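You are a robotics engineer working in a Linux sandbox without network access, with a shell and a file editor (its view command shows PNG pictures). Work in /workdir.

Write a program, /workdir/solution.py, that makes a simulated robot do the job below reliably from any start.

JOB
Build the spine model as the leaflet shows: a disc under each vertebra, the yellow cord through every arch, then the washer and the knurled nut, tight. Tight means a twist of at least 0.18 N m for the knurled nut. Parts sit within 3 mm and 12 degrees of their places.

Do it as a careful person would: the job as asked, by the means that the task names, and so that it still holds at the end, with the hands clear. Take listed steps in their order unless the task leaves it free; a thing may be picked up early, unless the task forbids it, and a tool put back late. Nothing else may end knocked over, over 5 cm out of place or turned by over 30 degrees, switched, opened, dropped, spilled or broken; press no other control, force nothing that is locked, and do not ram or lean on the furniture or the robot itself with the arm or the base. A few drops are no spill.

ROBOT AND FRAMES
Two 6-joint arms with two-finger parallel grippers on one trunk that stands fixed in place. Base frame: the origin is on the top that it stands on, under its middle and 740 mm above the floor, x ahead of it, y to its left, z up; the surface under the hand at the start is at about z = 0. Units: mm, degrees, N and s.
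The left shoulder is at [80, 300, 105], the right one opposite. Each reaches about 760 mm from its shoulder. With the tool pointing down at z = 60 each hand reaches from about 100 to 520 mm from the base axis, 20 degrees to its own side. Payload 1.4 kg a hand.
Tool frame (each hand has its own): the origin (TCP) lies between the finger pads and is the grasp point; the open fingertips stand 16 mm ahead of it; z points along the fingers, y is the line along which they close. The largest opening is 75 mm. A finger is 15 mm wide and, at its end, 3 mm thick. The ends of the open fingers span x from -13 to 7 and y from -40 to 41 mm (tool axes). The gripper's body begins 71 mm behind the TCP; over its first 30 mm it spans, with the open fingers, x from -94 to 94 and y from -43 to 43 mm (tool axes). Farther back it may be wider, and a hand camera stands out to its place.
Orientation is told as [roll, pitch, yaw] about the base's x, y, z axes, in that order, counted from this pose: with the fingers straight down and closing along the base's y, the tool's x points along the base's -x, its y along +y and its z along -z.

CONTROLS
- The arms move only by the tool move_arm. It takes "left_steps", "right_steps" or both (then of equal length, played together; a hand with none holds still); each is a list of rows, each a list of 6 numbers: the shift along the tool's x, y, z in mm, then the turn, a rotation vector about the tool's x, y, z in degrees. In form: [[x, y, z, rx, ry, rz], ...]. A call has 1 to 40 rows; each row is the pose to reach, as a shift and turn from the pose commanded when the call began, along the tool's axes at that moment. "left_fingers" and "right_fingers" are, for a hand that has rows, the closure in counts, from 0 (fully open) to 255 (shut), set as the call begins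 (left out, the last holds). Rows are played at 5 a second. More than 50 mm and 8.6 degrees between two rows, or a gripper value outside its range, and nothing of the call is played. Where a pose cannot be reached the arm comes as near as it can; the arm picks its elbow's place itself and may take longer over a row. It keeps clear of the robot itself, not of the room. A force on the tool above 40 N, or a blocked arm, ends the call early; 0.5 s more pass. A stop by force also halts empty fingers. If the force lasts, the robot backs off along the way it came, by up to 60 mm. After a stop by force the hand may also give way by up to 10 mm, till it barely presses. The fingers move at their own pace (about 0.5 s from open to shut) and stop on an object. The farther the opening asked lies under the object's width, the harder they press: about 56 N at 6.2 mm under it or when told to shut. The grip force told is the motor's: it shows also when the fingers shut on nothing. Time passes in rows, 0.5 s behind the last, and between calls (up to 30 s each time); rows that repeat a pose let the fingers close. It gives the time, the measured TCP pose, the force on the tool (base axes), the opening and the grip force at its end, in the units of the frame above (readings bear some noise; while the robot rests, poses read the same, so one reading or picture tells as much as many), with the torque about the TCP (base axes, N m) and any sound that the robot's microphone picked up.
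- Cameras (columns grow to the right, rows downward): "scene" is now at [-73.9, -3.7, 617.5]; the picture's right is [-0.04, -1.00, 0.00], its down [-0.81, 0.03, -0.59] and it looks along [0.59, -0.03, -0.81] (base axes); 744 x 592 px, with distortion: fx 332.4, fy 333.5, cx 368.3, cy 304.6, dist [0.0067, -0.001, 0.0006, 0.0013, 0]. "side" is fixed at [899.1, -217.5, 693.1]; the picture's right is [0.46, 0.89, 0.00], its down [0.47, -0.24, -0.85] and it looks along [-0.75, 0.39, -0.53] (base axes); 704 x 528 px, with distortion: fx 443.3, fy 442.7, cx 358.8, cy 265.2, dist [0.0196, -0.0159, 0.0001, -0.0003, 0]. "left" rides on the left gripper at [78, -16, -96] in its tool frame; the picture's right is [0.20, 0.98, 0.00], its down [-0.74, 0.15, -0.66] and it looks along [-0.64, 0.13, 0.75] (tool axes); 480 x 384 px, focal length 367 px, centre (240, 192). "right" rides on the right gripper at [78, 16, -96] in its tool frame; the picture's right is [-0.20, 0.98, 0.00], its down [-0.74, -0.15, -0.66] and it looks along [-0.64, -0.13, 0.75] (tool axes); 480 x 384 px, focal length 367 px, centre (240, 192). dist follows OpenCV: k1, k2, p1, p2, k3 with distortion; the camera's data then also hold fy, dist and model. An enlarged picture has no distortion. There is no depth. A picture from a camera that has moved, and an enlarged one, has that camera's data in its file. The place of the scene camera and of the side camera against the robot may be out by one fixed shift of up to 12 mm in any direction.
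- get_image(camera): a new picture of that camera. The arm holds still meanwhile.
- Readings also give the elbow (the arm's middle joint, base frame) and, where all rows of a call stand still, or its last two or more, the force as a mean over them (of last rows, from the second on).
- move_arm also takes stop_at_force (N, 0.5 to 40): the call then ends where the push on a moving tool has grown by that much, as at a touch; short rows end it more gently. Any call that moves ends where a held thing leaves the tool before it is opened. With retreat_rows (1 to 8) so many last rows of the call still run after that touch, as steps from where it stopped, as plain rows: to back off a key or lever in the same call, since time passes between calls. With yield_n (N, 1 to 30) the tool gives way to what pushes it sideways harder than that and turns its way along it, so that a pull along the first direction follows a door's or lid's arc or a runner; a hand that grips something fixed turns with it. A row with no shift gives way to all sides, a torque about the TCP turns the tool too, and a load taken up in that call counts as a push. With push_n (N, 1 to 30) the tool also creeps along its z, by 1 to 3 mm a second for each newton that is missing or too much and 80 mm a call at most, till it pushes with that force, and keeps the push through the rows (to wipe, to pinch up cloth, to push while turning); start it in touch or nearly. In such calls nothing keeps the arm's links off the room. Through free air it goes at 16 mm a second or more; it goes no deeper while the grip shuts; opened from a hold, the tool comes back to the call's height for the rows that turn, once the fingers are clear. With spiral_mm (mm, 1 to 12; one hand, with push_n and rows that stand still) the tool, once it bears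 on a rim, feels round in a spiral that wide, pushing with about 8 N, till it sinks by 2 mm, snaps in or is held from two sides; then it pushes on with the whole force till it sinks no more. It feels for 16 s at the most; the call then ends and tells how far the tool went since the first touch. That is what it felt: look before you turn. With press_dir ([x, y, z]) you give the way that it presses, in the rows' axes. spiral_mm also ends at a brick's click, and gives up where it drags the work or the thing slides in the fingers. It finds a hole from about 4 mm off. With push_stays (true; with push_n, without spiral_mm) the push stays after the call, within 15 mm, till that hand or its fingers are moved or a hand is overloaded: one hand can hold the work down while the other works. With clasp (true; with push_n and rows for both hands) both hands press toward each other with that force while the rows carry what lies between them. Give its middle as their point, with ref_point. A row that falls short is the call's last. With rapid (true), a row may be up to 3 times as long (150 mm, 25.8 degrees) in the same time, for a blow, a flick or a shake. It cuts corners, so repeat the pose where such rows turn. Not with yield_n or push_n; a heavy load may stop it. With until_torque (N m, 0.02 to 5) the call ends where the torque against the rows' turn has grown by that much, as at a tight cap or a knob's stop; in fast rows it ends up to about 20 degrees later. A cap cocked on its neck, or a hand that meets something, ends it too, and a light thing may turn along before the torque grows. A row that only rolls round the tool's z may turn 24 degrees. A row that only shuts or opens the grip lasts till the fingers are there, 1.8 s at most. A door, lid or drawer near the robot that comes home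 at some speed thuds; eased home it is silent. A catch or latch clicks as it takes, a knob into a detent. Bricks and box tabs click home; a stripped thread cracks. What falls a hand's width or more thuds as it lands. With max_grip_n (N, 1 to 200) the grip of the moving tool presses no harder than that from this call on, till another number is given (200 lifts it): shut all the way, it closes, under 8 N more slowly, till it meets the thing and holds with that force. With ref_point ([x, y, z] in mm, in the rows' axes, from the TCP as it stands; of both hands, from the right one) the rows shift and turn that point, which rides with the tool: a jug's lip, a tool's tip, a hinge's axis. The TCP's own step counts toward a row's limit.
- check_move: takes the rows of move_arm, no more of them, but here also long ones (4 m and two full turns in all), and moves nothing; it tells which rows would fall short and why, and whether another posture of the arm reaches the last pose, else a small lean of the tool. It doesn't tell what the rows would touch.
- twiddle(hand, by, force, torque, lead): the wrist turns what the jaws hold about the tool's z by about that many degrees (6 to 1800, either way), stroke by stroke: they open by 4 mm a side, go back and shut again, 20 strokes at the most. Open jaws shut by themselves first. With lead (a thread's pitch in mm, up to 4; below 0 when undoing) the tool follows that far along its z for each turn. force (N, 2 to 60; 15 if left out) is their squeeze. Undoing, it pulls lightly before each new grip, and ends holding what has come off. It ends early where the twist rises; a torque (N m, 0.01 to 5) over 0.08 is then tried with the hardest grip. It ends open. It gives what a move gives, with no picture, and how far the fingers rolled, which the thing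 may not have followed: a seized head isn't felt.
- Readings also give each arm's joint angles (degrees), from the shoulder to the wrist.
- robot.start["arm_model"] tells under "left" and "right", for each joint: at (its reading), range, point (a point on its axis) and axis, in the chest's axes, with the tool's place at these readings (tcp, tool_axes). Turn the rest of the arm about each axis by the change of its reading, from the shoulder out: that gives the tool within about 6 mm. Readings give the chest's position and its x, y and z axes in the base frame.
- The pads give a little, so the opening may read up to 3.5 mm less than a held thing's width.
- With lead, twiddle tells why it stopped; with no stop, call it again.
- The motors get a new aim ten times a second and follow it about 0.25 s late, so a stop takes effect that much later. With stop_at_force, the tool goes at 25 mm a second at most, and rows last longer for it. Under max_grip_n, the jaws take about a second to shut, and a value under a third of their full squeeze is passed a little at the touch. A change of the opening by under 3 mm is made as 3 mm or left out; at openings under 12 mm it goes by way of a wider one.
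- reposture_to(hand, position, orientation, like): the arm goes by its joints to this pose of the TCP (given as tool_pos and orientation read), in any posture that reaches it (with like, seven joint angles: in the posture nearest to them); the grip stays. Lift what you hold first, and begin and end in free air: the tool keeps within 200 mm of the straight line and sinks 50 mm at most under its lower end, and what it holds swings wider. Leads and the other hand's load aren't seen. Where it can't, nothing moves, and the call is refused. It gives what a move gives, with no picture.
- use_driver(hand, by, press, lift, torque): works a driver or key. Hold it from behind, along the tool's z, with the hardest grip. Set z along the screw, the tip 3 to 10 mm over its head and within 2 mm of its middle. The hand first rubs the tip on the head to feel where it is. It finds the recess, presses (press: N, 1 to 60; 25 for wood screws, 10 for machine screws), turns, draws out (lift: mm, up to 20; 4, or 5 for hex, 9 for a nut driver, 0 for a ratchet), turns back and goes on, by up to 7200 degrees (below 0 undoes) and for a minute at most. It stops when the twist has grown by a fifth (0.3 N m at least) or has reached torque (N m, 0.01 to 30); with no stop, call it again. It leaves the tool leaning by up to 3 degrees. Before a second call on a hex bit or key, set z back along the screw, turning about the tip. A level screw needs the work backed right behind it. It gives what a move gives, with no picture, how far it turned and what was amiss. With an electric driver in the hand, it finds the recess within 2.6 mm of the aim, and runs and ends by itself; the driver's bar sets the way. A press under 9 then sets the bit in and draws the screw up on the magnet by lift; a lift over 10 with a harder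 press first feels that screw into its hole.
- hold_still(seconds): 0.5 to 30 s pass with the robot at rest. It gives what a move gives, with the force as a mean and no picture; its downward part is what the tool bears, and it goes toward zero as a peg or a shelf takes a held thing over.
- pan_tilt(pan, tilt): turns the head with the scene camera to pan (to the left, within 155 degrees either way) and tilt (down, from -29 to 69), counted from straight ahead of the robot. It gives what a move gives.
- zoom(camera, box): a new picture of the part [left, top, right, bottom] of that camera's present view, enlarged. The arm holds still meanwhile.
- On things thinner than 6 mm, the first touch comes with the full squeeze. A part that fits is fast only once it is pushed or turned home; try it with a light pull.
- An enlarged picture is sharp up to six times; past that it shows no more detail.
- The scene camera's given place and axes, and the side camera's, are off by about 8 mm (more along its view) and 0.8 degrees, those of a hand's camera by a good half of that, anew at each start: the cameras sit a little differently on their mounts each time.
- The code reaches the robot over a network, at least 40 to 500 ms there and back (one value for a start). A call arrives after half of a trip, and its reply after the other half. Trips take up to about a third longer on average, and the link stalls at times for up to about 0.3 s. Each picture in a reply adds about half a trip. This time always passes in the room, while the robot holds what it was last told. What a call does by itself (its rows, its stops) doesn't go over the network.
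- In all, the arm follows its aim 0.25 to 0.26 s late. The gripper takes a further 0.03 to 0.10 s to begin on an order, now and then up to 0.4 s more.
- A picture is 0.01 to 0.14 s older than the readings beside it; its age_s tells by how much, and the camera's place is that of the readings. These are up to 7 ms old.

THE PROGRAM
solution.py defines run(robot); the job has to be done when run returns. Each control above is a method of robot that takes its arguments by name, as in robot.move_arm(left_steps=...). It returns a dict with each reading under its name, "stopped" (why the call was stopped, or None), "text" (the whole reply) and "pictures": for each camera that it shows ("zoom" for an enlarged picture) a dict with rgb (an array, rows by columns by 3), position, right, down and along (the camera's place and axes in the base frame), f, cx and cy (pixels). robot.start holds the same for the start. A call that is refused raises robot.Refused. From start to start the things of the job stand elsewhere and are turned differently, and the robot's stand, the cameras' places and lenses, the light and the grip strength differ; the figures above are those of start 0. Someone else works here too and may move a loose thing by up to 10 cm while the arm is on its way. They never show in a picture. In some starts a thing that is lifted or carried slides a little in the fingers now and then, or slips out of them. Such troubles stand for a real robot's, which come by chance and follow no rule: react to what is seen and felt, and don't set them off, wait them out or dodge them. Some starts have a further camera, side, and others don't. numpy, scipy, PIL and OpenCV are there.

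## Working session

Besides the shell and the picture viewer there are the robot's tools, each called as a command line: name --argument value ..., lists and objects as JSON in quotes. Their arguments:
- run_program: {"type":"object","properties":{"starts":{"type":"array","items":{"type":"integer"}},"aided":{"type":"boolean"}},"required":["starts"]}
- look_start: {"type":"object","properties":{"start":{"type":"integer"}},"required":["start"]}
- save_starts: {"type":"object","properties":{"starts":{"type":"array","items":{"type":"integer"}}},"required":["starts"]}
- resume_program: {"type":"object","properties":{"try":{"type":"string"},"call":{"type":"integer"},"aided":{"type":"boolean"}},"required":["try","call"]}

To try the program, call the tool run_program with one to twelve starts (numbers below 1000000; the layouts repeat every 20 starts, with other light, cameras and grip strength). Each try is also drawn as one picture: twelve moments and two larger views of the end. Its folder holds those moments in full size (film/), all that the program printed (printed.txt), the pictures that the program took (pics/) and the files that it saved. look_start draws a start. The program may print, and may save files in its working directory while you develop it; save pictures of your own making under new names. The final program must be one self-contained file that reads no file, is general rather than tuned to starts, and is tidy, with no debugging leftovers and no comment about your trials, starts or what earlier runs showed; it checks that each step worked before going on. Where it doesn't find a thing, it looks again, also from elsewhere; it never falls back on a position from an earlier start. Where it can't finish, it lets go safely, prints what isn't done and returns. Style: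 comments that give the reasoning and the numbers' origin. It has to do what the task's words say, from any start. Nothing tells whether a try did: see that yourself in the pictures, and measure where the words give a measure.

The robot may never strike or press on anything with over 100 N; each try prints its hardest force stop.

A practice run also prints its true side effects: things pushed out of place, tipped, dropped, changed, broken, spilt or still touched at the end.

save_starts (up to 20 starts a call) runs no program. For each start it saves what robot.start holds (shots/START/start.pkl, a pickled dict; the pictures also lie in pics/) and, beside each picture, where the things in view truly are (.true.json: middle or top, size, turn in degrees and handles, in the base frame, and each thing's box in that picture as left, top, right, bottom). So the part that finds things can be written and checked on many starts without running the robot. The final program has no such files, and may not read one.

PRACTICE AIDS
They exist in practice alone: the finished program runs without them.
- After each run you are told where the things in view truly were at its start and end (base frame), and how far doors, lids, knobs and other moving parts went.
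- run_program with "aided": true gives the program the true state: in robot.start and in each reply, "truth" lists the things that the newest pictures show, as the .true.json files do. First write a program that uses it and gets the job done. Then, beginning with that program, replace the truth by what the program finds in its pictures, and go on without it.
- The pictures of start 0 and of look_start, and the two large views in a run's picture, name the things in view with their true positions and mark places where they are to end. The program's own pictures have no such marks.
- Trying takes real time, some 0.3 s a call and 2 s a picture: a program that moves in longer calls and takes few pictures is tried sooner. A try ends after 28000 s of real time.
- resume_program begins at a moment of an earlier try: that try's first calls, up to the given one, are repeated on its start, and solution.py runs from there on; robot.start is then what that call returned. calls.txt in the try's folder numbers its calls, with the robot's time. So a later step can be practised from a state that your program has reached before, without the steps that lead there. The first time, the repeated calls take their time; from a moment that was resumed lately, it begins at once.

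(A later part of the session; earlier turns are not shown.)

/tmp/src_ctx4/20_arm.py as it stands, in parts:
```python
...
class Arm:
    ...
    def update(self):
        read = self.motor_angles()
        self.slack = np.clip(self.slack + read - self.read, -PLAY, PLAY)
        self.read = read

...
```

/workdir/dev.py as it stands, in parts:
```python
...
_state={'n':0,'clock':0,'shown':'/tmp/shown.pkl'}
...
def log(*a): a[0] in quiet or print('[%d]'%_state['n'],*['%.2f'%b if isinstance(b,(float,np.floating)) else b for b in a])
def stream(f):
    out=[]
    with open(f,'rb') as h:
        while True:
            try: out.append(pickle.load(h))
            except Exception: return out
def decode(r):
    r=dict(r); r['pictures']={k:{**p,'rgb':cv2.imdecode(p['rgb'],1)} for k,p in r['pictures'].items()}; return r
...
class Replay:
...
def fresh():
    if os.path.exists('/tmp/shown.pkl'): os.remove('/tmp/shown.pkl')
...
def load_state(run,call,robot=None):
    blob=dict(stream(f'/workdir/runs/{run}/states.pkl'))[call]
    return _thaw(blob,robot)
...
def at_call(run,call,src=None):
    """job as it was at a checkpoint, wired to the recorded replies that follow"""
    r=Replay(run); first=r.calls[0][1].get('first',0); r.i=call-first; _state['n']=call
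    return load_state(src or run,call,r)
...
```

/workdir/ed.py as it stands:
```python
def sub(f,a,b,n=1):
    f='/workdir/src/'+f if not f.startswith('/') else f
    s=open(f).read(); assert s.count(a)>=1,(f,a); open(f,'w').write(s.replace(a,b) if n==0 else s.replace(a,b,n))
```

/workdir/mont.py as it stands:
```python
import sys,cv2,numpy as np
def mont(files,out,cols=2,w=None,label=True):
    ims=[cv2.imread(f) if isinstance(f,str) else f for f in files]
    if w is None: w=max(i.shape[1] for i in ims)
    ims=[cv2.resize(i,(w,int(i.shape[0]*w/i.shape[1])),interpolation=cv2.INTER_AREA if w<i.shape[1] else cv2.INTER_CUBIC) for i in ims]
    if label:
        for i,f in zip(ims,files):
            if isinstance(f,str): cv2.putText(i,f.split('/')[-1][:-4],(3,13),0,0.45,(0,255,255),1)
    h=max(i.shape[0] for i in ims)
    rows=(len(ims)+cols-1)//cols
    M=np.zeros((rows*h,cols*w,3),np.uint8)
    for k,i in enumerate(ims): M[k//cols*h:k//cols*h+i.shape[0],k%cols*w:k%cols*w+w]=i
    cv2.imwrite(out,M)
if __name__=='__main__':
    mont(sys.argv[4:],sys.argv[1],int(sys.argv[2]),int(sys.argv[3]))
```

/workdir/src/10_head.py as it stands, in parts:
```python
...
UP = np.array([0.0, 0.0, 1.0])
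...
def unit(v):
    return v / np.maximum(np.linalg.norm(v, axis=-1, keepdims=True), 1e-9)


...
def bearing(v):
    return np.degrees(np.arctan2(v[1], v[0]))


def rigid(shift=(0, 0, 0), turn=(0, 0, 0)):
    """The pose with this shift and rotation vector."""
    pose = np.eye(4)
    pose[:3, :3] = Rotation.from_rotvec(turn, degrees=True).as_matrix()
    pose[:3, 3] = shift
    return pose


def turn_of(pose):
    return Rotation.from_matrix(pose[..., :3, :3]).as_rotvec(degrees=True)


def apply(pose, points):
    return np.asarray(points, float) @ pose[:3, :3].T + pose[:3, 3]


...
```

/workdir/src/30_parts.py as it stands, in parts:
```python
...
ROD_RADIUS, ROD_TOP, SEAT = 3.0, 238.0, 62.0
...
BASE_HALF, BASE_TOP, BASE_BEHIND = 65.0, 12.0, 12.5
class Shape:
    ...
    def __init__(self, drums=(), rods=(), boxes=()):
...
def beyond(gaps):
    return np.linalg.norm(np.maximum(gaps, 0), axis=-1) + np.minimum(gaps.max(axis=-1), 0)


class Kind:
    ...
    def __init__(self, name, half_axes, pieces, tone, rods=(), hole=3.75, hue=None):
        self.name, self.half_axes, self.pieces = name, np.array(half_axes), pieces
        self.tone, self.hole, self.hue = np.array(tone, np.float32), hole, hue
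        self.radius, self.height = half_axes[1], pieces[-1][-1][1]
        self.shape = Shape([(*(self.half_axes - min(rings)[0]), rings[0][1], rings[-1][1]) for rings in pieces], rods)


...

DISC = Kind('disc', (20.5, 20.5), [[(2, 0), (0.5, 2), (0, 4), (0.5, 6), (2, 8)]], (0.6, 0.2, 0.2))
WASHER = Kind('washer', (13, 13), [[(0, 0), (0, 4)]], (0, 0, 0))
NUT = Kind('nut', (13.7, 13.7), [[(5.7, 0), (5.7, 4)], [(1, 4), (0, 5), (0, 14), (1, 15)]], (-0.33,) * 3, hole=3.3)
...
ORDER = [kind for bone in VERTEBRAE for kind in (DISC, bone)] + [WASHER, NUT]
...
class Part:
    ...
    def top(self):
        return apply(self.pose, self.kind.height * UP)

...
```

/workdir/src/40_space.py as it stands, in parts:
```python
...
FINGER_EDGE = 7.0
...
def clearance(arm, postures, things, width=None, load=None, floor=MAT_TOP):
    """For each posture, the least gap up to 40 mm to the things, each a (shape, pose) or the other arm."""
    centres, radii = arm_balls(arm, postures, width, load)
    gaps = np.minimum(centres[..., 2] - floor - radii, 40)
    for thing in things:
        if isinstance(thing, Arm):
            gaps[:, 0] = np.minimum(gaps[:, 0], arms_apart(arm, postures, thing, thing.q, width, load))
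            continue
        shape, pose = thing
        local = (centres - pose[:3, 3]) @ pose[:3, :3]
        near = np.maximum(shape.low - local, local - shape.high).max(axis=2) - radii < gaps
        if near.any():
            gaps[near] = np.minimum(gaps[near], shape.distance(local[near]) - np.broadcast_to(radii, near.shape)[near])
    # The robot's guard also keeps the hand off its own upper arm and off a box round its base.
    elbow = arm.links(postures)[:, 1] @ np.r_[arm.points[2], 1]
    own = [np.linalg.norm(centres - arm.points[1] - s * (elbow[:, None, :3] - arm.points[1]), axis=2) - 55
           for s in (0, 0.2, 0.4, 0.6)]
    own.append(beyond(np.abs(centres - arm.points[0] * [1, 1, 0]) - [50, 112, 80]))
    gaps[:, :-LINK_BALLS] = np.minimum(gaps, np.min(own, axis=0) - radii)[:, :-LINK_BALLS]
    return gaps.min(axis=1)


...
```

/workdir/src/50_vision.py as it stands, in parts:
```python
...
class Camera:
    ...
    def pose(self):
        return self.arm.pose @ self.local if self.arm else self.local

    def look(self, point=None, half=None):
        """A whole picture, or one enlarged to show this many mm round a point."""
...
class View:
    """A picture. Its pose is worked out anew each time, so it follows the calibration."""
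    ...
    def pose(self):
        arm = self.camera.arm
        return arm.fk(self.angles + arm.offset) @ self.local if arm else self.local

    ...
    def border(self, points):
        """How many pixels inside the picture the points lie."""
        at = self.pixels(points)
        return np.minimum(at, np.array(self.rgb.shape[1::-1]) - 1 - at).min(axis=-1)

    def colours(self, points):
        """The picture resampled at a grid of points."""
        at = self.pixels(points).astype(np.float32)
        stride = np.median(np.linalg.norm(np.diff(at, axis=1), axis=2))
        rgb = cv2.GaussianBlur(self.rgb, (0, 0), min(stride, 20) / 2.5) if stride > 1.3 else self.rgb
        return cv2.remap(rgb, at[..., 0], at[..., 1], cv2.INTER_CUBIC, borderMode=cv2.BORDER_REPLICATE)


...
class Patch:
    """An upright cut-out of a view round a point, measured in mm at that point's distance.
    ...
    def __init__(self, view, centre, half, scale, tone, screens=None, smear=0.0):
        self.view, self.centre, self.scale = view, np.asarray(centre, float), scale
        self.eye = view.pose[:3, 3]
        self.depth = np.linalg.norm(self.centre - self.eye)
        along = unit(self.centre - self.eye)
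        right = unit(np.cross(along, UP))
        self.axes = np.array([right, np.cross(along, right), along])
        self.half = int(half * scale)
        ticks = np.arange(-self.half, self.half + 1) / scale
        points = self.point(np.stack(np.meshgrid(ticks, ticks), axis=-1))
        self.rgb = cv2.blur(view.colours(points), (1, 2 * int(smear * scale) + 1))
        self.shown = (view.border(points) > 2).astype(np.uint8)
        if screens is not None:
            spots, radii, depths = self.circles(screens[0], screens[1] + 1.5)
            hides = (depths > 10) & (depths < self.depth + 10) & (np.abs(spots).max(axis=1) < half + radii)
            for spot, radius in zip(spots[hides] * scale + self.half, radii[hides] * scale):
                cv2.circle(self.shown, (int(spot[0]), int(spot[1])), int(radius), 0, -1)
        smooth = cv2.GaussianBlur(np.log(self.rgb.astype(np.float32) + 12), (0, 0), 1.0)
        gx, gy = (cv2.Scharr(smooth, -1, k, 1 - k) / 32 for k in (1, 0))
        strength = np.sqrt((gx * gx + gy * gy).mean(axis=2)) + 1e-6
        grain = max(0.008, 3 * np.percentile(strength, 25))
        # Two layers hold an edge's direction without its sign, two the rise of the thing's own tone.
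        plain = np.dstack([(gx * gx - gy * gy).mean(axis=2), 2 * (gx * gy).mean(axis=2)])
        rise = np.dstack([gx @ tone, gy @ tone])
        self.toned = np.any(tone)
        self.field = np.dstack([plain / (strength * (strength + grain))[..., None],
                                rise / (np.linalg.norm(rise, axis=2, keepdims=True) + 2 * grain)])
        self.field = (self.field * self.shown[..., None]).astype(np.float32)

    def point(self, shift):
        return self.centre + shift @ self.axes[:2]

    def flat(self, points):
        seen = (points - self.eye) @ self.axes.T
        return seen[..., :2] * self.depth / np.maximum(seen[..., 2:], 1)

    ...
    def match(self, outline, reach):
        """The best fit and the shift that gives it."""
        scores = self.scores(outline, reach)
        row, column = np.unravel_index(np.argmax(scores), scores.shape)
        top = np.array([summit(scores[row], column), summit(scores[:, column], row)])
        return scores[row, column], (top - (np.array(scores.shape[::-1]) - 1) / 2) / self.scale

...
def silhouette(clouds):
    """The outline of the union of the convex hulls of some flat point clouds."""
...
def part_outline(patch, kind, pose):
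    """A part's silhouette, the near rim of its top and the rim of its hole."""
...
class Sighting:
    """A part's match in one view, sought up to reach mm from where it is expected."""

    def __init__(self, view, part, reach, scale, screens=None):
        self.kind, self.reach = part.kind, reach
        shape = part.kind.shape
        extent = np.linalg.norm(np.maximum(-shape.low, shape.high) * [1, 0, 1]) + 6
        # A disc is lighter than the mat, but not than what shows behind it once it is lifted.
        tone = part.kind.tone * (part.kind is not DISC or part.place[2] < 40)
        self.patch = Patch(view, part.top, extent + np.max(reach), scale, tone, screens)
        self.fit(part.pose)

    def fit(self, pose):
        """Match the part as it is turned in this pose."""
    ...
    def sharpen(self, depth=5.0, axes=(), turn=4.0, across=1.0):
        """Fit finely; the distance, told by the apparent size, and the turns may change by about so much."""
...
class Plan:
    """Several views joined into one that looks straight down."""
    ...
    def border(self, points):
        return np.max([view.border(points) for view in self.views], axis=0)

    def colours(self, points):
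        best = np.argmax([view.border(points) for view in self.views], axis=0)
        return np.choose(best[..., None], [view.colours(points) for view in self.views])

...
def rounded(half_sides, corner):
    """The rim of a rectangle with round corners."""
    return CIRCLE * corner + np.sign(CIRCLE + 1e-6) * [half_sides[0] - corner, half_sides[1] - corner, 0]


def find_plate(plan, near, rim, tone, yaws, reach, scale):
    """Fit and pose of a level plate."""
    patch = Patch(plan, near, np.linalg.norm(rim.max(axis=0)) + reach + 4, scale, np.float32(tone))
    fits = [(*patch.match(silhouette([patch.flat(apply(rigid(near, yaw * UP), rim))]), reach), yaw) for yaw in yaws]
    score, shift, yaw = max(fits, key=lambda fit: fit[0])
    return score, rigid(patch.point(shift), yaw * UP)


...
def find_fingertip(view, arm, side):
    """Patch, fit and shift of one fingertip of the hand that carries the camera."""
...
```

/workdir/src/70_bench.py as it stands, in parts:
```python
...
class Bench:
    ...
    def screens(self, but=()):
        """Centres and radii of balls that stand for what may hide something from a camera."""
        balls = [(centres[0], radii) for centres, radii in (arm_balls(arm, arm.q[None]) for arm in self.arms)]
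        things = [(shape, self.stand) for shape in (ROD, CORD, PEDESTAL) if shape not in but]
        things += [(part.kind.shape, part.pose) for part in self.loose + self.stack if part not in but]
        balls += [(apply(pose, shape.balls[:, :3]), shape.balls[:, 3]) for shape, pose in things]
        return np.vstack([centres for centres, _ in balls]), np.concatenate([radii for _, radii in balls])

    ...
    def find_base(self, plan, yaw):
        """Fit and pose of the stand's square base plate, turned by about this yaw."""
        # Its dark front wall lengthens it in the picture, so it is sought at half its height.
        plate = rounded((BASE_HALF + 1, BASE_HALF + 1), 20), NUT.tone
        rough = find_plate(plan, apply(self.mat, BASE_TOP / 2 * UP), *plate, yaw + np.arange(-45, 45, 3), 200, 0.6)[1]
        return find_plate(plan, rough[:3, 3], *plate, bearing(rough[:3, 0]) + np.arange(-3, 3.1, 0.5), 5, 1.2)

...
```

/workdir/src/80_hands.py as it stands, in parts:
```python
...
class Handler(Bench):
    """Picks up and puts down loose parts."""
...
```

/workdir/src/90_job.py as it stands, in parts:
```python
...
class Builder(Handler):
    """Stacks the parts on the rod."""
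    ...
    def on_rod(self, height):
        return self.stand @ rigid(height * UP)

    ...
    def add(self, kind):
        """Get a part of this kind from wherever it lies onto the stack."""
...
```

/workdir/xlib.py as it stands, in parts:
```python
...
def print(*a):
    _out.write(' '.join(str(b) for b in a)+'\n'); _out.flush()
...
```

View /tmp/a.png

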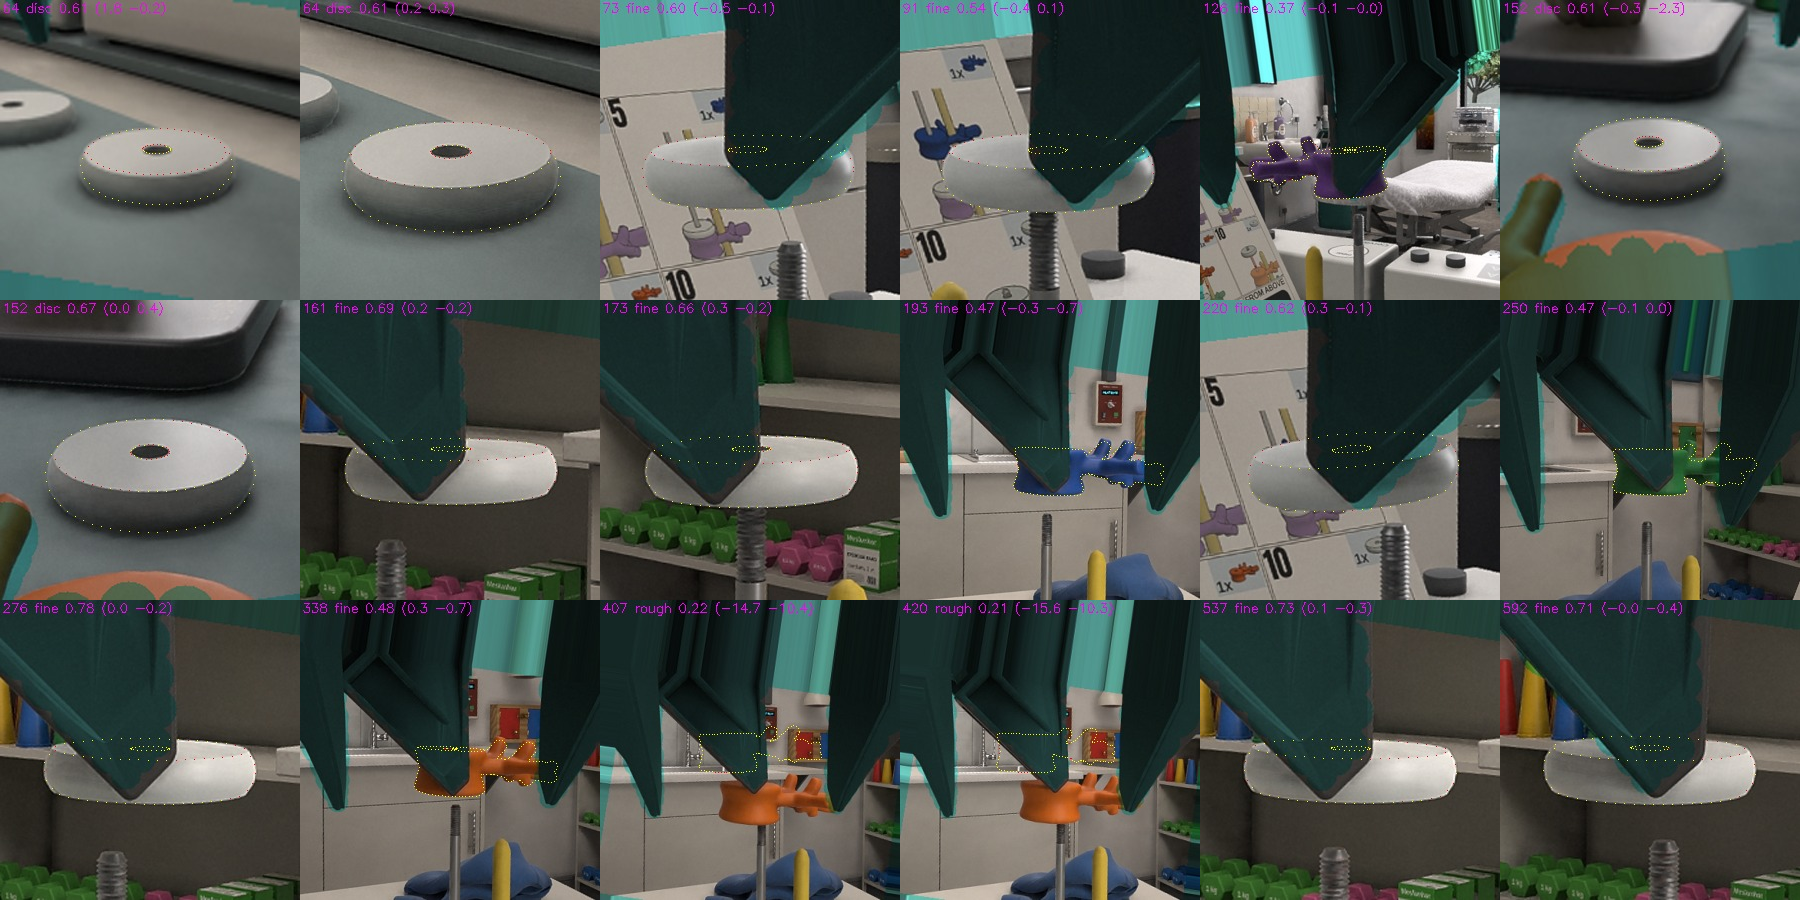

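```bash
cd /workdir; cp -r src src_032; cat > t1.py <<'E'
import sys
import dev
from dev import *
dev.quiet |= {'seen','beside','lower','seated','arrived','mat','base','rod','no vantage','fetch','stage'}
old=Builder.sight_held
def sh(self,camera,part,reach,across):
    out=old(self,camera,part,reach,across)
    arm=next(a for a in self.arms if a.load)
    if camera.arm is not arm:
        r=self.link.robot; view=View(camera,decode(r.calls[r.i][2])['pictures']['zoom'])
        side=np.sign((view.pose[:3,3]-arm.pose[:3,3])@arm.pose[:3,1])
        patch,score,shift=find_fingertip(view,arm,side)
        n=patch.axes[0]; along=unit(np.cross(arm.pose[:3,1],UP))
        d=(out[0].place-patch.point(shift)+patch.centre-apply(arm.pose,[FINGER_EDGE-.7,0,15.4]))
        d-= (d@arm.pose[:3,1])/(patch.axes[2]@arm.pose[:3,1])*patch.axes[2]
        if getattr(self,'_l',None)!=id(arm.load[0]) or dev._state['n']-self._n>5: print('   ',dev._state['n'],part.kind.name,arm.name,'tip %.2f'%score,shift,'ahead %.1f below %.1f'%(d@along,-d[2]),'angle %.0f'%np.degrees(np.arcsin(patch.axes[2]@along)))
        self._l=id(arm.load[0]); self._n=dev._state['n']
    return out
Builder.sight_held=sh
fresh()
run_=sys.argv[1]
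for c in sorted(set(n for n,_ in stream(f'runs/{run_}/states.pkl'))):
    job=at_call(run_,c)
    if any(a.load for a in job.arms): continue
    try: job.add(ORDER[len(job.stack)])
    except (End,Trouble) as e: print('end',c,e)
E
python3 t1.py 032_start5 2>&1 | cut -c1-150;python3 t1.py 032_start1 2>&1 | cut -c1-150
```

```text
[64] look disc 0.60 [ 217.04 -229.92   13.1 ] [-8.51  3.55  3.02] -0.83 0.00
[68] gripped 37.10 41.00 22.70 [ 1.17  1.54 -0.48]
    73 disc right tip 0.88 [-1.67 -0.63] ahead 7.4 below 2.3 angle 8
[102] look purple vertebra 0.56 [ 440.34 -220.76    7.38] [-0.01  2.7  -0.55] 0.08 0.00
[106] gripped 47.60 48.67 20.80 [-0.62  0.1  -0.9 ]
[117] look purple vertebra 0.66 [ 396.95 -160.66    7.12] [-2.22  3.56 -2.85] 0.71 0.00
[121] gripped 46.50 47.72 22.30 [ 0.26  0.77 -0.04]
    126 purple vertebra right tip 0.54 [-2.08  0.06] ahead 2.8 below 1.7 angle 8
[152] look disc 0.67 [222.76 129.18  12.81] [-0.24  1.63  2.71] -1.52 0.00
[156] gripped 37.10 41.00 21.10 [-1.78 -1.02 -0.82]
    161 disc left tip 0.79 [0.42 2.73] ahead 8.9 below 1.0 angle 8
[184] look blue vertebra 0.72 [329.45 134.62  10.17] [ 1.59 -2.29  0.26] 0.05 0.00
[188] gripped 46.50 47.70 21.20 [0.02 0.09 0.36]
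    193 blue vertebra left tip 0.52 [-0.36  3.82] ahead -0.1 below 2.1 angle 7
[210] look disc 0.63 [ 289.72 -218.99   10.17] [-3.09  3.95  0.21] 0.77 0.00
[214] gripped 37.10 41.00 21.20 [ 2.26  0.54 -0.77]
    220 disc right tip 0.87 [-2.01 -0.2 ] ahead 2.5 below 1.9 angle 8
[241] look green vertebra 0.68 [ 211.69 -137.96   13.59] [-2.27 -3.27  3.65] 1.82 0.00
[245] gripped 44.40 45.15 21.10 [ 1.09 -0.37 -3.17]
    250 green vertebra left tip 0.46 [-3.85 -7.66] ahead 3.3 below 14.5 angle 8
[267] look disc 0.75 [322.59 237.7   10.78] [-1.82  0.28  0.83] 1.60 0.00
[271] gripped 37.10 41.00 22.80 [-0.37 -1.39 -1.03]
    276 disc left tip 0.82 [0.89 3.3 ] ahead 6.4 below 0.9 angle 8
[300] look orange vertebra 0.78 [198.06 220.29  12.4 ] [-1.34  0.68  2.14] -0.04 0.00
end 296 the right arm stopped: right hand out of reach, approached as far as the arm can
end 302 the orange vertebra is not where it was
[528] look disc 0.76 [391.56 264.89   9.07] [-1.39 -0.81 -0.03] -0.81 0.00
[532] gripped 37.10 41.00 21.40 [-0.38 -0.16 -0.99]
    537 disc left tip 0.79 [0.7  2.87] ahead 7.4 below 1.2 angle 8
end 525 the disc catches on its way down
[72] look disc 0.75 [ 355.01 -255.12   10.77] [-1.51 -0.62  0.37] -0.79 0.00
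[76] gripped 39.90 41.00 20.80 [ 0.09  1.8  -1.19]
    81 disc right tip 0.78 [-0.79  1.92] ahead 3.9 below 1.3 angle 7
end 69 the disc does not sit right in the fingers
[203] look purple vertebra 0.62 [ 441.98 -230.96    7.61] [ 1.68  1.32 -2.2 ] -1.08 0.00
[208] gripped 48.30 49.00 23.50 [ 1.28 -0.09  1.17]
    214 purple vertebra right tip 0.47 [0.31 2.96] ahead -0.9 below 2.0 angle 8
[243] look disc 0.71 [ 369.69 -204.31   10.19] [-2.95 -3.06  0.15] 0.40 0.00
[248] gripped 37.20 41.00 24.70 [ 2.07 -0.05 -0.87]
    253 disc right tip 0.78 [-0.17  2.02] ahead 3.7 below 0.8 angle 8
end 240 the disc does not sit right in the fingers
end 304 (306, 'move_arm')
```

```bash
cd /workdir; ./py "
for n in (1,5,3,0):
    print(n,[(t['name'][-12:],t['size']) for t in truth(n) if any(k in t['name'] for k in ('disc','wash','nut','purple'))])
print(truth(5)[0])
"
```

```text
1 [('spinal disc', [41.0, 41.0, 8.0]), ('ple vertebra', [83.0, 91.0, 23.0]), ('spinal disc', [41.0, 41.0, 8.0]), ('spinal disc', [41.0, 41.0, 8.0]), ('spinal disc', [41.0, 41.0, 8.0]), ('spinal disc', [41.0, 41.0, 8.0]), ('thick washer', [26.0, 26.0, 4.0]), ('knurled nut', [28.0, 28.0, 15.0])]
5 [('spinal disc', [41.0, 41.0, 8.0]), ('ple vertebra', [83.0, 91.0, 23.0]), ('spinal disc', [41.0, 41.0, 8.0]), ('spinal disc', [41.0, 41.0, 8.0]), ('spinal disc', [41.0, 41.0, 8.0]), ('spinal disc', [41.0, 41.0, 8.0]), ('thick washer', [26.0, 26.0, 4.0]), ('knurled nut', [28.0, 28.0, 15.0])]
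3 [('spinal disc', [41.0, 41.0, 8.0]), ('ple vertebra', [83.0, 91.0, 23.0]), ('spinal disc', [41.0, 41.0, 8.0]), ('spinal disc', [41.0, 41.0, 8.0]), ('spinal disc', [41.0, 41.0, 8.0]), ('spinal disc', [41.0, 41.0, 8.0]), ('thick washer', [26.0, 26.0, 4.0]), ('knurled nut', [28.0, 28.0, 15.0])]
0 [('spinal disc', [41.0, 41.0, 8.0]), ('ple vertebra', [83.0, 91.0, 23.0]), ('spinal disc', [41.0, 41.0, 8.0]), ('spinal disc', [41.0, 41.0, 8.0]), ('spinal disc', [41.0, 41.0, 8.0]), ('spinal disc', [41.0, 41.0, 8.0]), ('thick washer', [26.0, 26.0, 4.0]), ('knurled nut', [28.0, 28.0, 15.0])]
{'name': 'spine stand', 'centre': [279.0, 3.0, 129.0], 'size': [130.0, 130.0, 238.0], 'yaw': -90.0, 'tilt': 0, 'foot_top_z': [10.0, 248.0], 'box': [355, 335, 408, 413]}
```

```bash
cd /workdir; cat > t2.py <<'E'
import sys,dev
from dev import *
dev.quiet |= {'seen','beside','lower','seated','arrived','mat','base','rod','no vantage','fetch','stage','look'}
ims=[]
class Stop(BaseException): pass
def la(self,arm,part,reach):
    view = self.eyes[arm].look(part.top, part.kind.shape.high[1] + reach + 8)
    s = Sighting(view, part, reach, 1.5, self.screens([part]))
    s = Sighting(view, s.part, 1.5, 4.0, self.screens([part])); p0=s.part.top
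    s.sharpen(5,[UP]); d=(s.part.top-p0)@s.patch.axes[2]
    s2=Sighting(view,s.part,1,4.0).sharpen(5,np.eye(3))
    print(dev._state['n'],'depth %.1f change %.1f'%(s.patch.depth,d),'again %.1f'%((s2.part.top-p0)@s.patch.axes[2]),turn_of(s2.part.pose)[:2],'z',part.top[2].round(1),p0[2].round(1),s.part.top[2].round(1),'px/mm %.1f'%(view.f/s.patch.depth))
    P=Patch(view,s.part.top,25,12,DISC.tone); im=P.rgb[:,:,::-1].copy()
    for p in (part_outline(P,part.kind,s.part.pose)[:,:2]*12+P.half).round().astype(int): cv2.circle(im,tuple(p),1,(0,0,255),-1)
    ims.append(im[150:550])
    raise Stop
Handler.look_at=la
for r,c in (('032_start5',61),('032_start5',149),('032_start5',207),('032_start5',264),('032_start5',525),('032_start1',69)):
    job=at_call(r,c)
    try: job.add(DISC)
    except Stop: pass
mont(ims,'/tmp/a.png',3,600)
E
python3 t2.py
```

```text
64 depth 175.8 change -9.5 again -9.0 [-0.71  0.26] z 18.1 18.1 21.1 px/mm 4.4
152 depth 170.6 change -2.6 again -2.2 [-0.51  0.73] z 18.1 19.9 20.8 px/mm 4.3
210 depth 176.6 change -4.3 again -4.7 [-0.15  0.37] z 18.0 16.7 18.2 px/mm 4.3
267 depth 168.1 change -2.0 again -2.4 [0.06 0.33] z 17.9 18.1 18.8 px/mm 4.2
528 depth 168.8 change -1.2 again -1.5 [0.32 0.25] z 17.1 16.7 17.1 px/mm 4.2
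72 depth 170.3 change -1.6 again -1.8 [-0.15  0.12] z 18.4 18.3 18.8 px/mm 4.3
```

View /tmp/a.png

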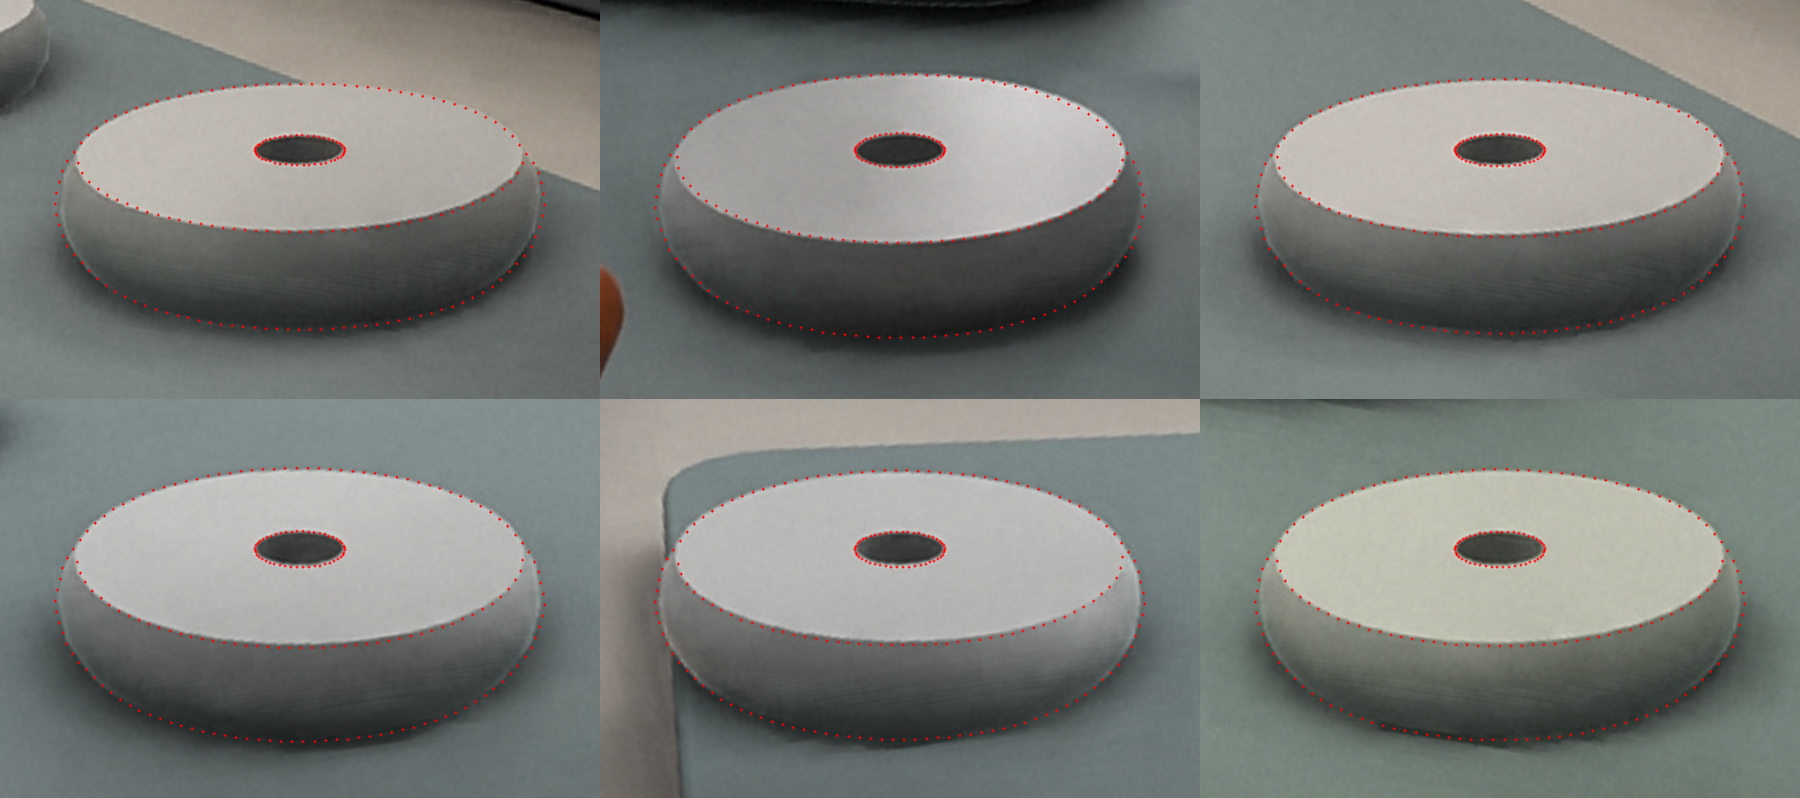

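```bash
cd /workdir; ls runs/032_start1/film; ./py "
import glob
f=sorted(glob.glob('runs/032_start1/film/*.png'))
mont([cv2.imread(x) for x in f[-2:]],'/tmp/a.png',2,850)"
```

```text
00_0s.png
01_36s.png
02_81s.png
03_108s.png
04_142s.png
05_179s.png
06_257s.png
07_329s.png
08_408s.png
09_508s.png
10_708s.png
11_817s.png
```

View /tmp/a.png

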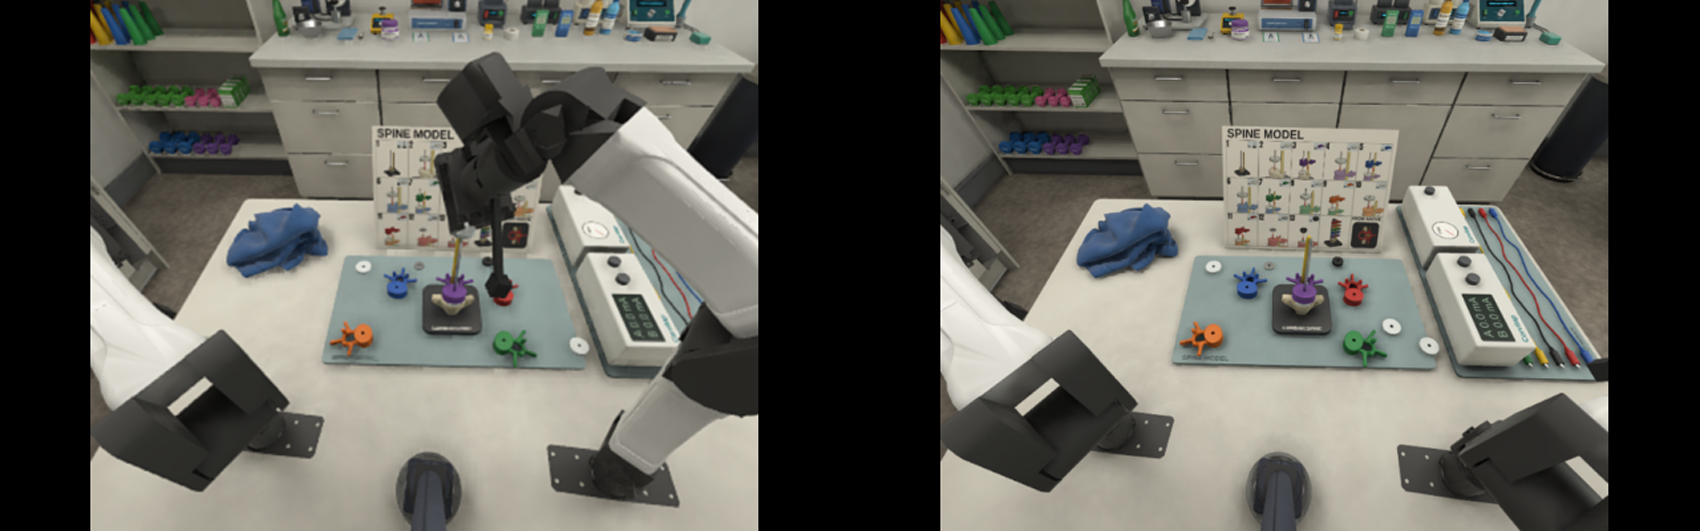

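```bash
cd /workdir; ./py "
C=stream('runs/032_start5/replay.pkl')
for k,v in C[302][2].items():
    if 'reach' in k or 'joint' in k or 'pos' in k: print(k,v)
job=load_state('032_start5',302,Replay('032_start5')); a=job.arms[1]
print(a.range.T,a.offset,a.bias,a.lag,a.lean)
print(np.array(C[302][1]['right_steps']))
print(C[301][2]['right_joint angles'])
"; grep -E '^\[(299|301) ' runs/032_start5/out.txt
```

```text
left_tool_pos [199.0, 489.1, 265.8]
left_joint angles [-53.4, -33.4, 0.0, 104.7, 61.3, 89.7, -2.9]
right_tool_pos [193.3, 191.1, 57.0]
right_joint angles [83.9, 48.5, 0.0, 55.2, 63.8, 131.8, 68.1]
chest position [-0.2, -0.0, 104.8]
[[-148.  -88.    2.  -88.    2. -118.]
 [ 173.  118.  175.   88.  178.  118.]] [ 2.4   0.75 -1.   -3.85  0.47 -2.12] [-0.07  0.87 -0.69  0.96 -0.07 -0.16] [0.25 0.33 0.42 0.49 0.35 0.25] [ 0.1  -1.    1.   -1.    0.22  0.34]
[299 564s] trim right [ 87.14  48.54  51.87  62.3  132.83  67.24] [ 1.  1. -1. -1.  1.  1.] [ 0.18  1.2  -1.11  0.47  0.28  0.09] [-0.04  0.4   0.29  0.39 -0.26 -0.5 ]Traceback (most recent call last):
  File "<string>", line 8, in <module>
    print(np.array(C[302][1]['right_steps']))
                   ~~~~~~~~~^^^^^^^^^^^^^^^
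KeyError: 'right_steps'
```

```bash
cd /workdir; ./py "
C=stream('runs/032_start5/replay.pkl')
for k,v in C[301][2].items():
    if 'reach' in k : print(k,v)
job=load_state('032_start5',302,Replay('032_start5')); a=job.arms[1]; b=job.arms[0]
print(arms_apart(a,a.q[None],b,b.q),a.width)
c,r=arm_balls(a,(a.q-a.offset)[None]); c=c[0]; d=beyond(np.abs(c-b.points[0]*[1,1,0])-[50,112,80])-r; k=d.argmin(); print(d[k],c[k],r[k],b.points[:2])
"
```

```text
right hand out of reach, approached as far as the arm can row 3 (row 3: the arm would meet the robot's body; short by 6.0 mm and 0.0 degrees)
[-23.49] 59.1
-16.0938966234788 [ 51.18 186.09  75.16] 18.0 [[ 59.8 300.   63.9]
 [ 79.8 299.8 104.8]]
```

```bash
cd /workdir; cat > e1.py <<'E'
from ed import sub
sub('30_parts.py',"[[(2, 0), (0.5, 2), (0, 4), (0.5, 6), (2, 8)]]","[[(1.5, 0), (0.4, 2), (0, 4), (0.4, 6), (1.5, 8)]]")
sub('40_space.py',"""off its own upper arm and off a box round its base.""","""off its own upper arm and off a box round either arm's base.""")
sub('40_space.py',"""    own.append(beyond(np.abs(centres - arm.points[0] * [1, 1, 0]) - [50, 112, 80]))
""","""    own += [beyond(np.abs(centres - arm.points[0] * [1, side, 0]) - [50, 112, 80]) for side in (-1, 1)]
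""")
# backdrop
sub('50_vision.py',"""    def point(self, shift):
""","""    def drop_backdrop(self, earlier):
        \"\"\"Fade out the edges that an earlier view from the same place, without the thing, shows as well.\"\"\"
        now, then = (np.log(rgb.astype(np.float32) + 25) for rgb in (self.rgb, earlier.colours(self.points)))
        change = np.abs(cv2.GaussianBlur(now - then, (0, 0), 0.6 * self.scale)).max(axis=2)
        # Grain alone changes a pixel by up to 4 per cent.
        near = cv2.dilate(change, np.ones((2 * int(self.scale) + 1,) * 2))
        self.field *= np.clip(near / 0.04 - 1, 0, 1)[..., None]

    def point(self, shift):
""")
sub('50_vision.py',"""        points = self.point(np.stack(np.meshgrid(ticks, ticks), axis=-1))
        self.rgb = cv2.blur(view.colours(points), (1, 2 * int(smear * scale) + 1))
        self.shown = (view.border(points) > 2).astype(np.uint8)""","""        self.points = self.point(np.stack(np.meshgrid(ticks, ticks), axis=-1))
        self.rgb = cv2.blur(view.colours(self.points), (1, 2 * int(smear * scale) + 1))
        self.shown = (view.border(self.points) > 2).astype(np.uint8)""")
sub('50_vision.py',"def __init__(self, view, part, reach, scale, screens=None):","def __init__(self, view, part, reach, scale, screens=None, backdrop=None):")
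sub('50_vision.py',"""        self.fit(part.pose)

    def fit""","""        if backdrop:
            self.patch.drop_backdrop(backdrop)
        self.fit(part.pose)

    def fit""")
sub('50_vision.py',"""def find_plate(plan, near, rim, tone, yaws, reach, scale):
    \"\"\"Fit and pose of a level plate.\"\"\"
    patch = Patch(plan, near, np.linalg.norm(rim.max(axis=0)) + reach + 4, scale, np.float32(tone))
    fits = [(*patch.match(silhouette([patch.flat(apply(rigid(near, yaw * UP), rim))]), reach), yaw) for yaw in yaws]
""","""def find_plate(plan, near, rim, tone, yaws, reach, scale):
    \"\"\"Fit and pose of a level plate; what lies above or below the height of near shows shifted in the plan.\"\"\"
    patch = Patch(plan, near, np.linalg.norm(rim.max(axis=0)) + reach + 4, scale, np.float32(tone))
    ray = near - plan.views[0].pose[:3, 3]
    rims = [apply(rigid(near, yaw * UP), rim) - rim[:, 2:] * ray / ray[2] for yaw in yaws]
    fits = [(*patch.match(silhouette([patch.flat(rim)]), reach), yaw) for rim, yaw in zip(rims, yaws)]
""")
sub('70_bench.py',"""        # Its dark front wall lengthens it in the picture, so it is sought at half its height.
        plate = rounded((BASE_HALF + 1, BASE_HALF + 1), 20), NUT.tone
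""","""        plate = np.vstack([rounded([BASE_HALF] * 2, 20) + side * BASE_TOP / 2 * UP for side in (-1, 1)]), NUT.tone
""")
E
python3 e1.py; cat > t3.py <<'E'
import dev
from dev import *
for run,cs in (('032_start5',(302,358,380,543,571,637)),('032_start1',(88,272,286))):
    C=stream(f'runs/{run}/replay.pkl')
    job=load_state(run,cs[0],Replay(run))
    idx=[i for i,c in enumerate(C) if c[0]=='zoom' and c[1]['camera']=='scene']
    starts=[i for i in idx if i-1 not in idx and i+5 in idx]
    for i in starts[:7]:
        plan=Plan([View(job.scene,decode(C[k][2])['pictures']['zoom']) for k in range(i,i+6)])
        f,b=job.find_base(plan,0); print(run,i,'%.2f'%f,b[:3,3],'%.1f'%bearing(b[:3,0]),'stand',apply(job.stand,[12.5,0,6]))
# backdrop test
run='032_start1'; C=stream(f'runs/{run}/replay.pkl'); job=load_state(run,272,Replay(run))
def view(n,cam):
    job.link.reply={**job.link.reply,**C[n][2]}
    for a in job.arms: a.update()
    return View(cam,decode(C[n][2])['pictures']['zoom'])
cam=job.eyes[job.arms[0]]
a,b=view(253,cam),view(268,cam)
P=Patch(b,job.on_rod(ROD_TOP+8)[:3,3],36,2.0,np.zeros(3)); f0=np.linalg.norm(P.field,axis=2); P.drop_backdrop(a); f1=np.linalg.norm(P.field,axis=2)
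g=lambda f:np.dstack([np.uint8(np.clip(f*255,0,255))]*3)
ch=np.abs(cv2.GaussianBlur(np.log(P.rgb+25.)-np.log(a.colours(P.points)+25.),(0,0),1.2)).max(axis=2)
mont([a.colours(P.points)[:,:,::-1],P.rgb[:,:,::-1],g(ch*10),g(f0),g(f1)],'/tmp/a.png',5,340)
E
python3 t3.py
```

```text
032_start5 7 0.74 [285.82  10.24  15.94] 2.5 stand [288.86   9.94  16.  ]
032_start5 306 0.66 [285.63  10.15  15.94] 2.5 stand [288.86   9.94  16.  ]
032_start5 362 0.66 [285.61  10.15  15.94] 2.5 stand [288.86   9.94  16.  ]
032_start5 384 0.66 [285.63  10.15  15.94] 2.5 stand [288.86   9.94  16.  ]
032_start5 411 0.67 [285.58  10.15  15.94] 2.5 stand [288.86   9.94  16.  ]
032_start5 424 0.66 [285.61  10.16  15.94] 2.5 stand [288.86   9.94  16.  ]
032_start5 472 0.66 [285.68  10.15  15.94] 2.5 stand [288.86   9.94  16.  ]
032_start1 7 0.78 [343.65 -24.2   16.02] 4.5 stand [346.   -23.28  16.  ]
032_start1 92 0.76 [343.54 -24.21  16.02] 4.5 stand [346.   -23.28  16.  ]
032_start1 109 0.76 [343.56 -24.2   16.02] 4.5 stand [346.   -23.28  16.  ]
032_start1 143 0.77 [343.58 -24.24  16.02] 4.0 stand [346.   -23.28  16.  ]
032_start1 163 0.77 [343.57 -24.21  16.02] 4.5 stand [346.   -23.28  16.  ]
032_start1 276 0.71 [343.51 -24.24  16.02] 4.0 stand [346.   -23.28  16.  ]
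032_start1 290 0.71 [343.51 -24.24  16.02] 4.0 stand [346.   -23.28  16.  ]
```

View /tmp/a.png

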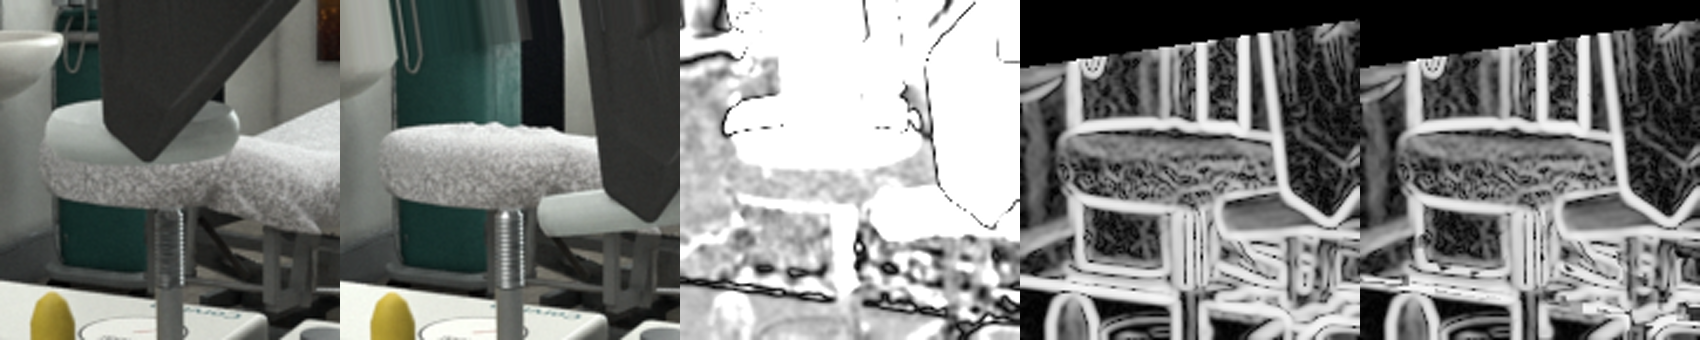

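```bash
cd /workdir; cat > e1.py <<'E'
from ed import sub
sub('50_vision.py',"""        now, then = (np.log(rgb.astype(np.float32) + 25) for rgb in (self.rgb, earlier.colours(self.points)))
        change = np.abs(cv2.GaussianBlur(now - then, (0, 0), 0.6 * self.scale)).max(axis=2)
        # Grain alone changes a pixel by up to 4 per cent.
        near = cv2.dilate(change, np.ones((2 * int(self.scale) + 1,) * 2))
        self.field *= np.clip(near / 0.04 - 1, 0, 1)[..., None]
""","""        now, then = (cv2.GaussianBlur(np.log(rgb.astype(np.float32) + 25), (0, 0), 0.7)
                     for rgb in (self.rgb, earlier.colours(self.points)))
        # The exposure differs from picture to picture, the aim by a pixel, and grain adds 3 per cent.
        then += np.median(now - then, axis=(0, 1))
        change = np.maximum(now - cv2.dilate(then, None), cv2.erode(then, None) - now).max(axis=2)
        self.field *= np.clip(cv2.dilate(change, None, iterations=2) / 0.04 - 0.75, 0, 1)[..., None]
""")
E
python3 e1.py; cat > t3.py <<'E'
import dev
from dev import *
ims=[]
for run,c,k,n0,n1 in (('032_start1',272,0,253,256),('032_start1',272,0,253,268),('032_start1',272,1,132,138),('032_start5',302,0,73,82),('032_start5',302,1,161,173)):
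    C=stream(f'runs/{run}/replay.pkl'); job=load_state(run,c,Replay(run))
    def view(n,cam):
        job.link.reply={**job.link.reply,**C[n][2]}
        for a in job.arms: a.update()
        return View(cam,decode(C[n][2])['pictures']['zoom'])
    cam=job.eyes[job.arms[k]]
    a,b=view(n0,cam),view(n1,cam)
    P=Patch(b,job.on_rod(ROD_TOP)[:3,3],34,2.0,np.zeros(3)); f0=np.linalg.norm(P.field,axis=2); P.drop_backdrop(a); f1=np.linalg.norm(P.field,axis=2)
    g=lambda f:np.dstack([np.uint8(np.clip(f*255,0,255))]*3)
    ims+=[a.colours(P.points)[:,:,::-1],P.rgb[:,:,::-1],g(f1)]
mont(ims,'/tmp/a.png',6,250)
E
python3 t3.py
```

```text
(no output)
```

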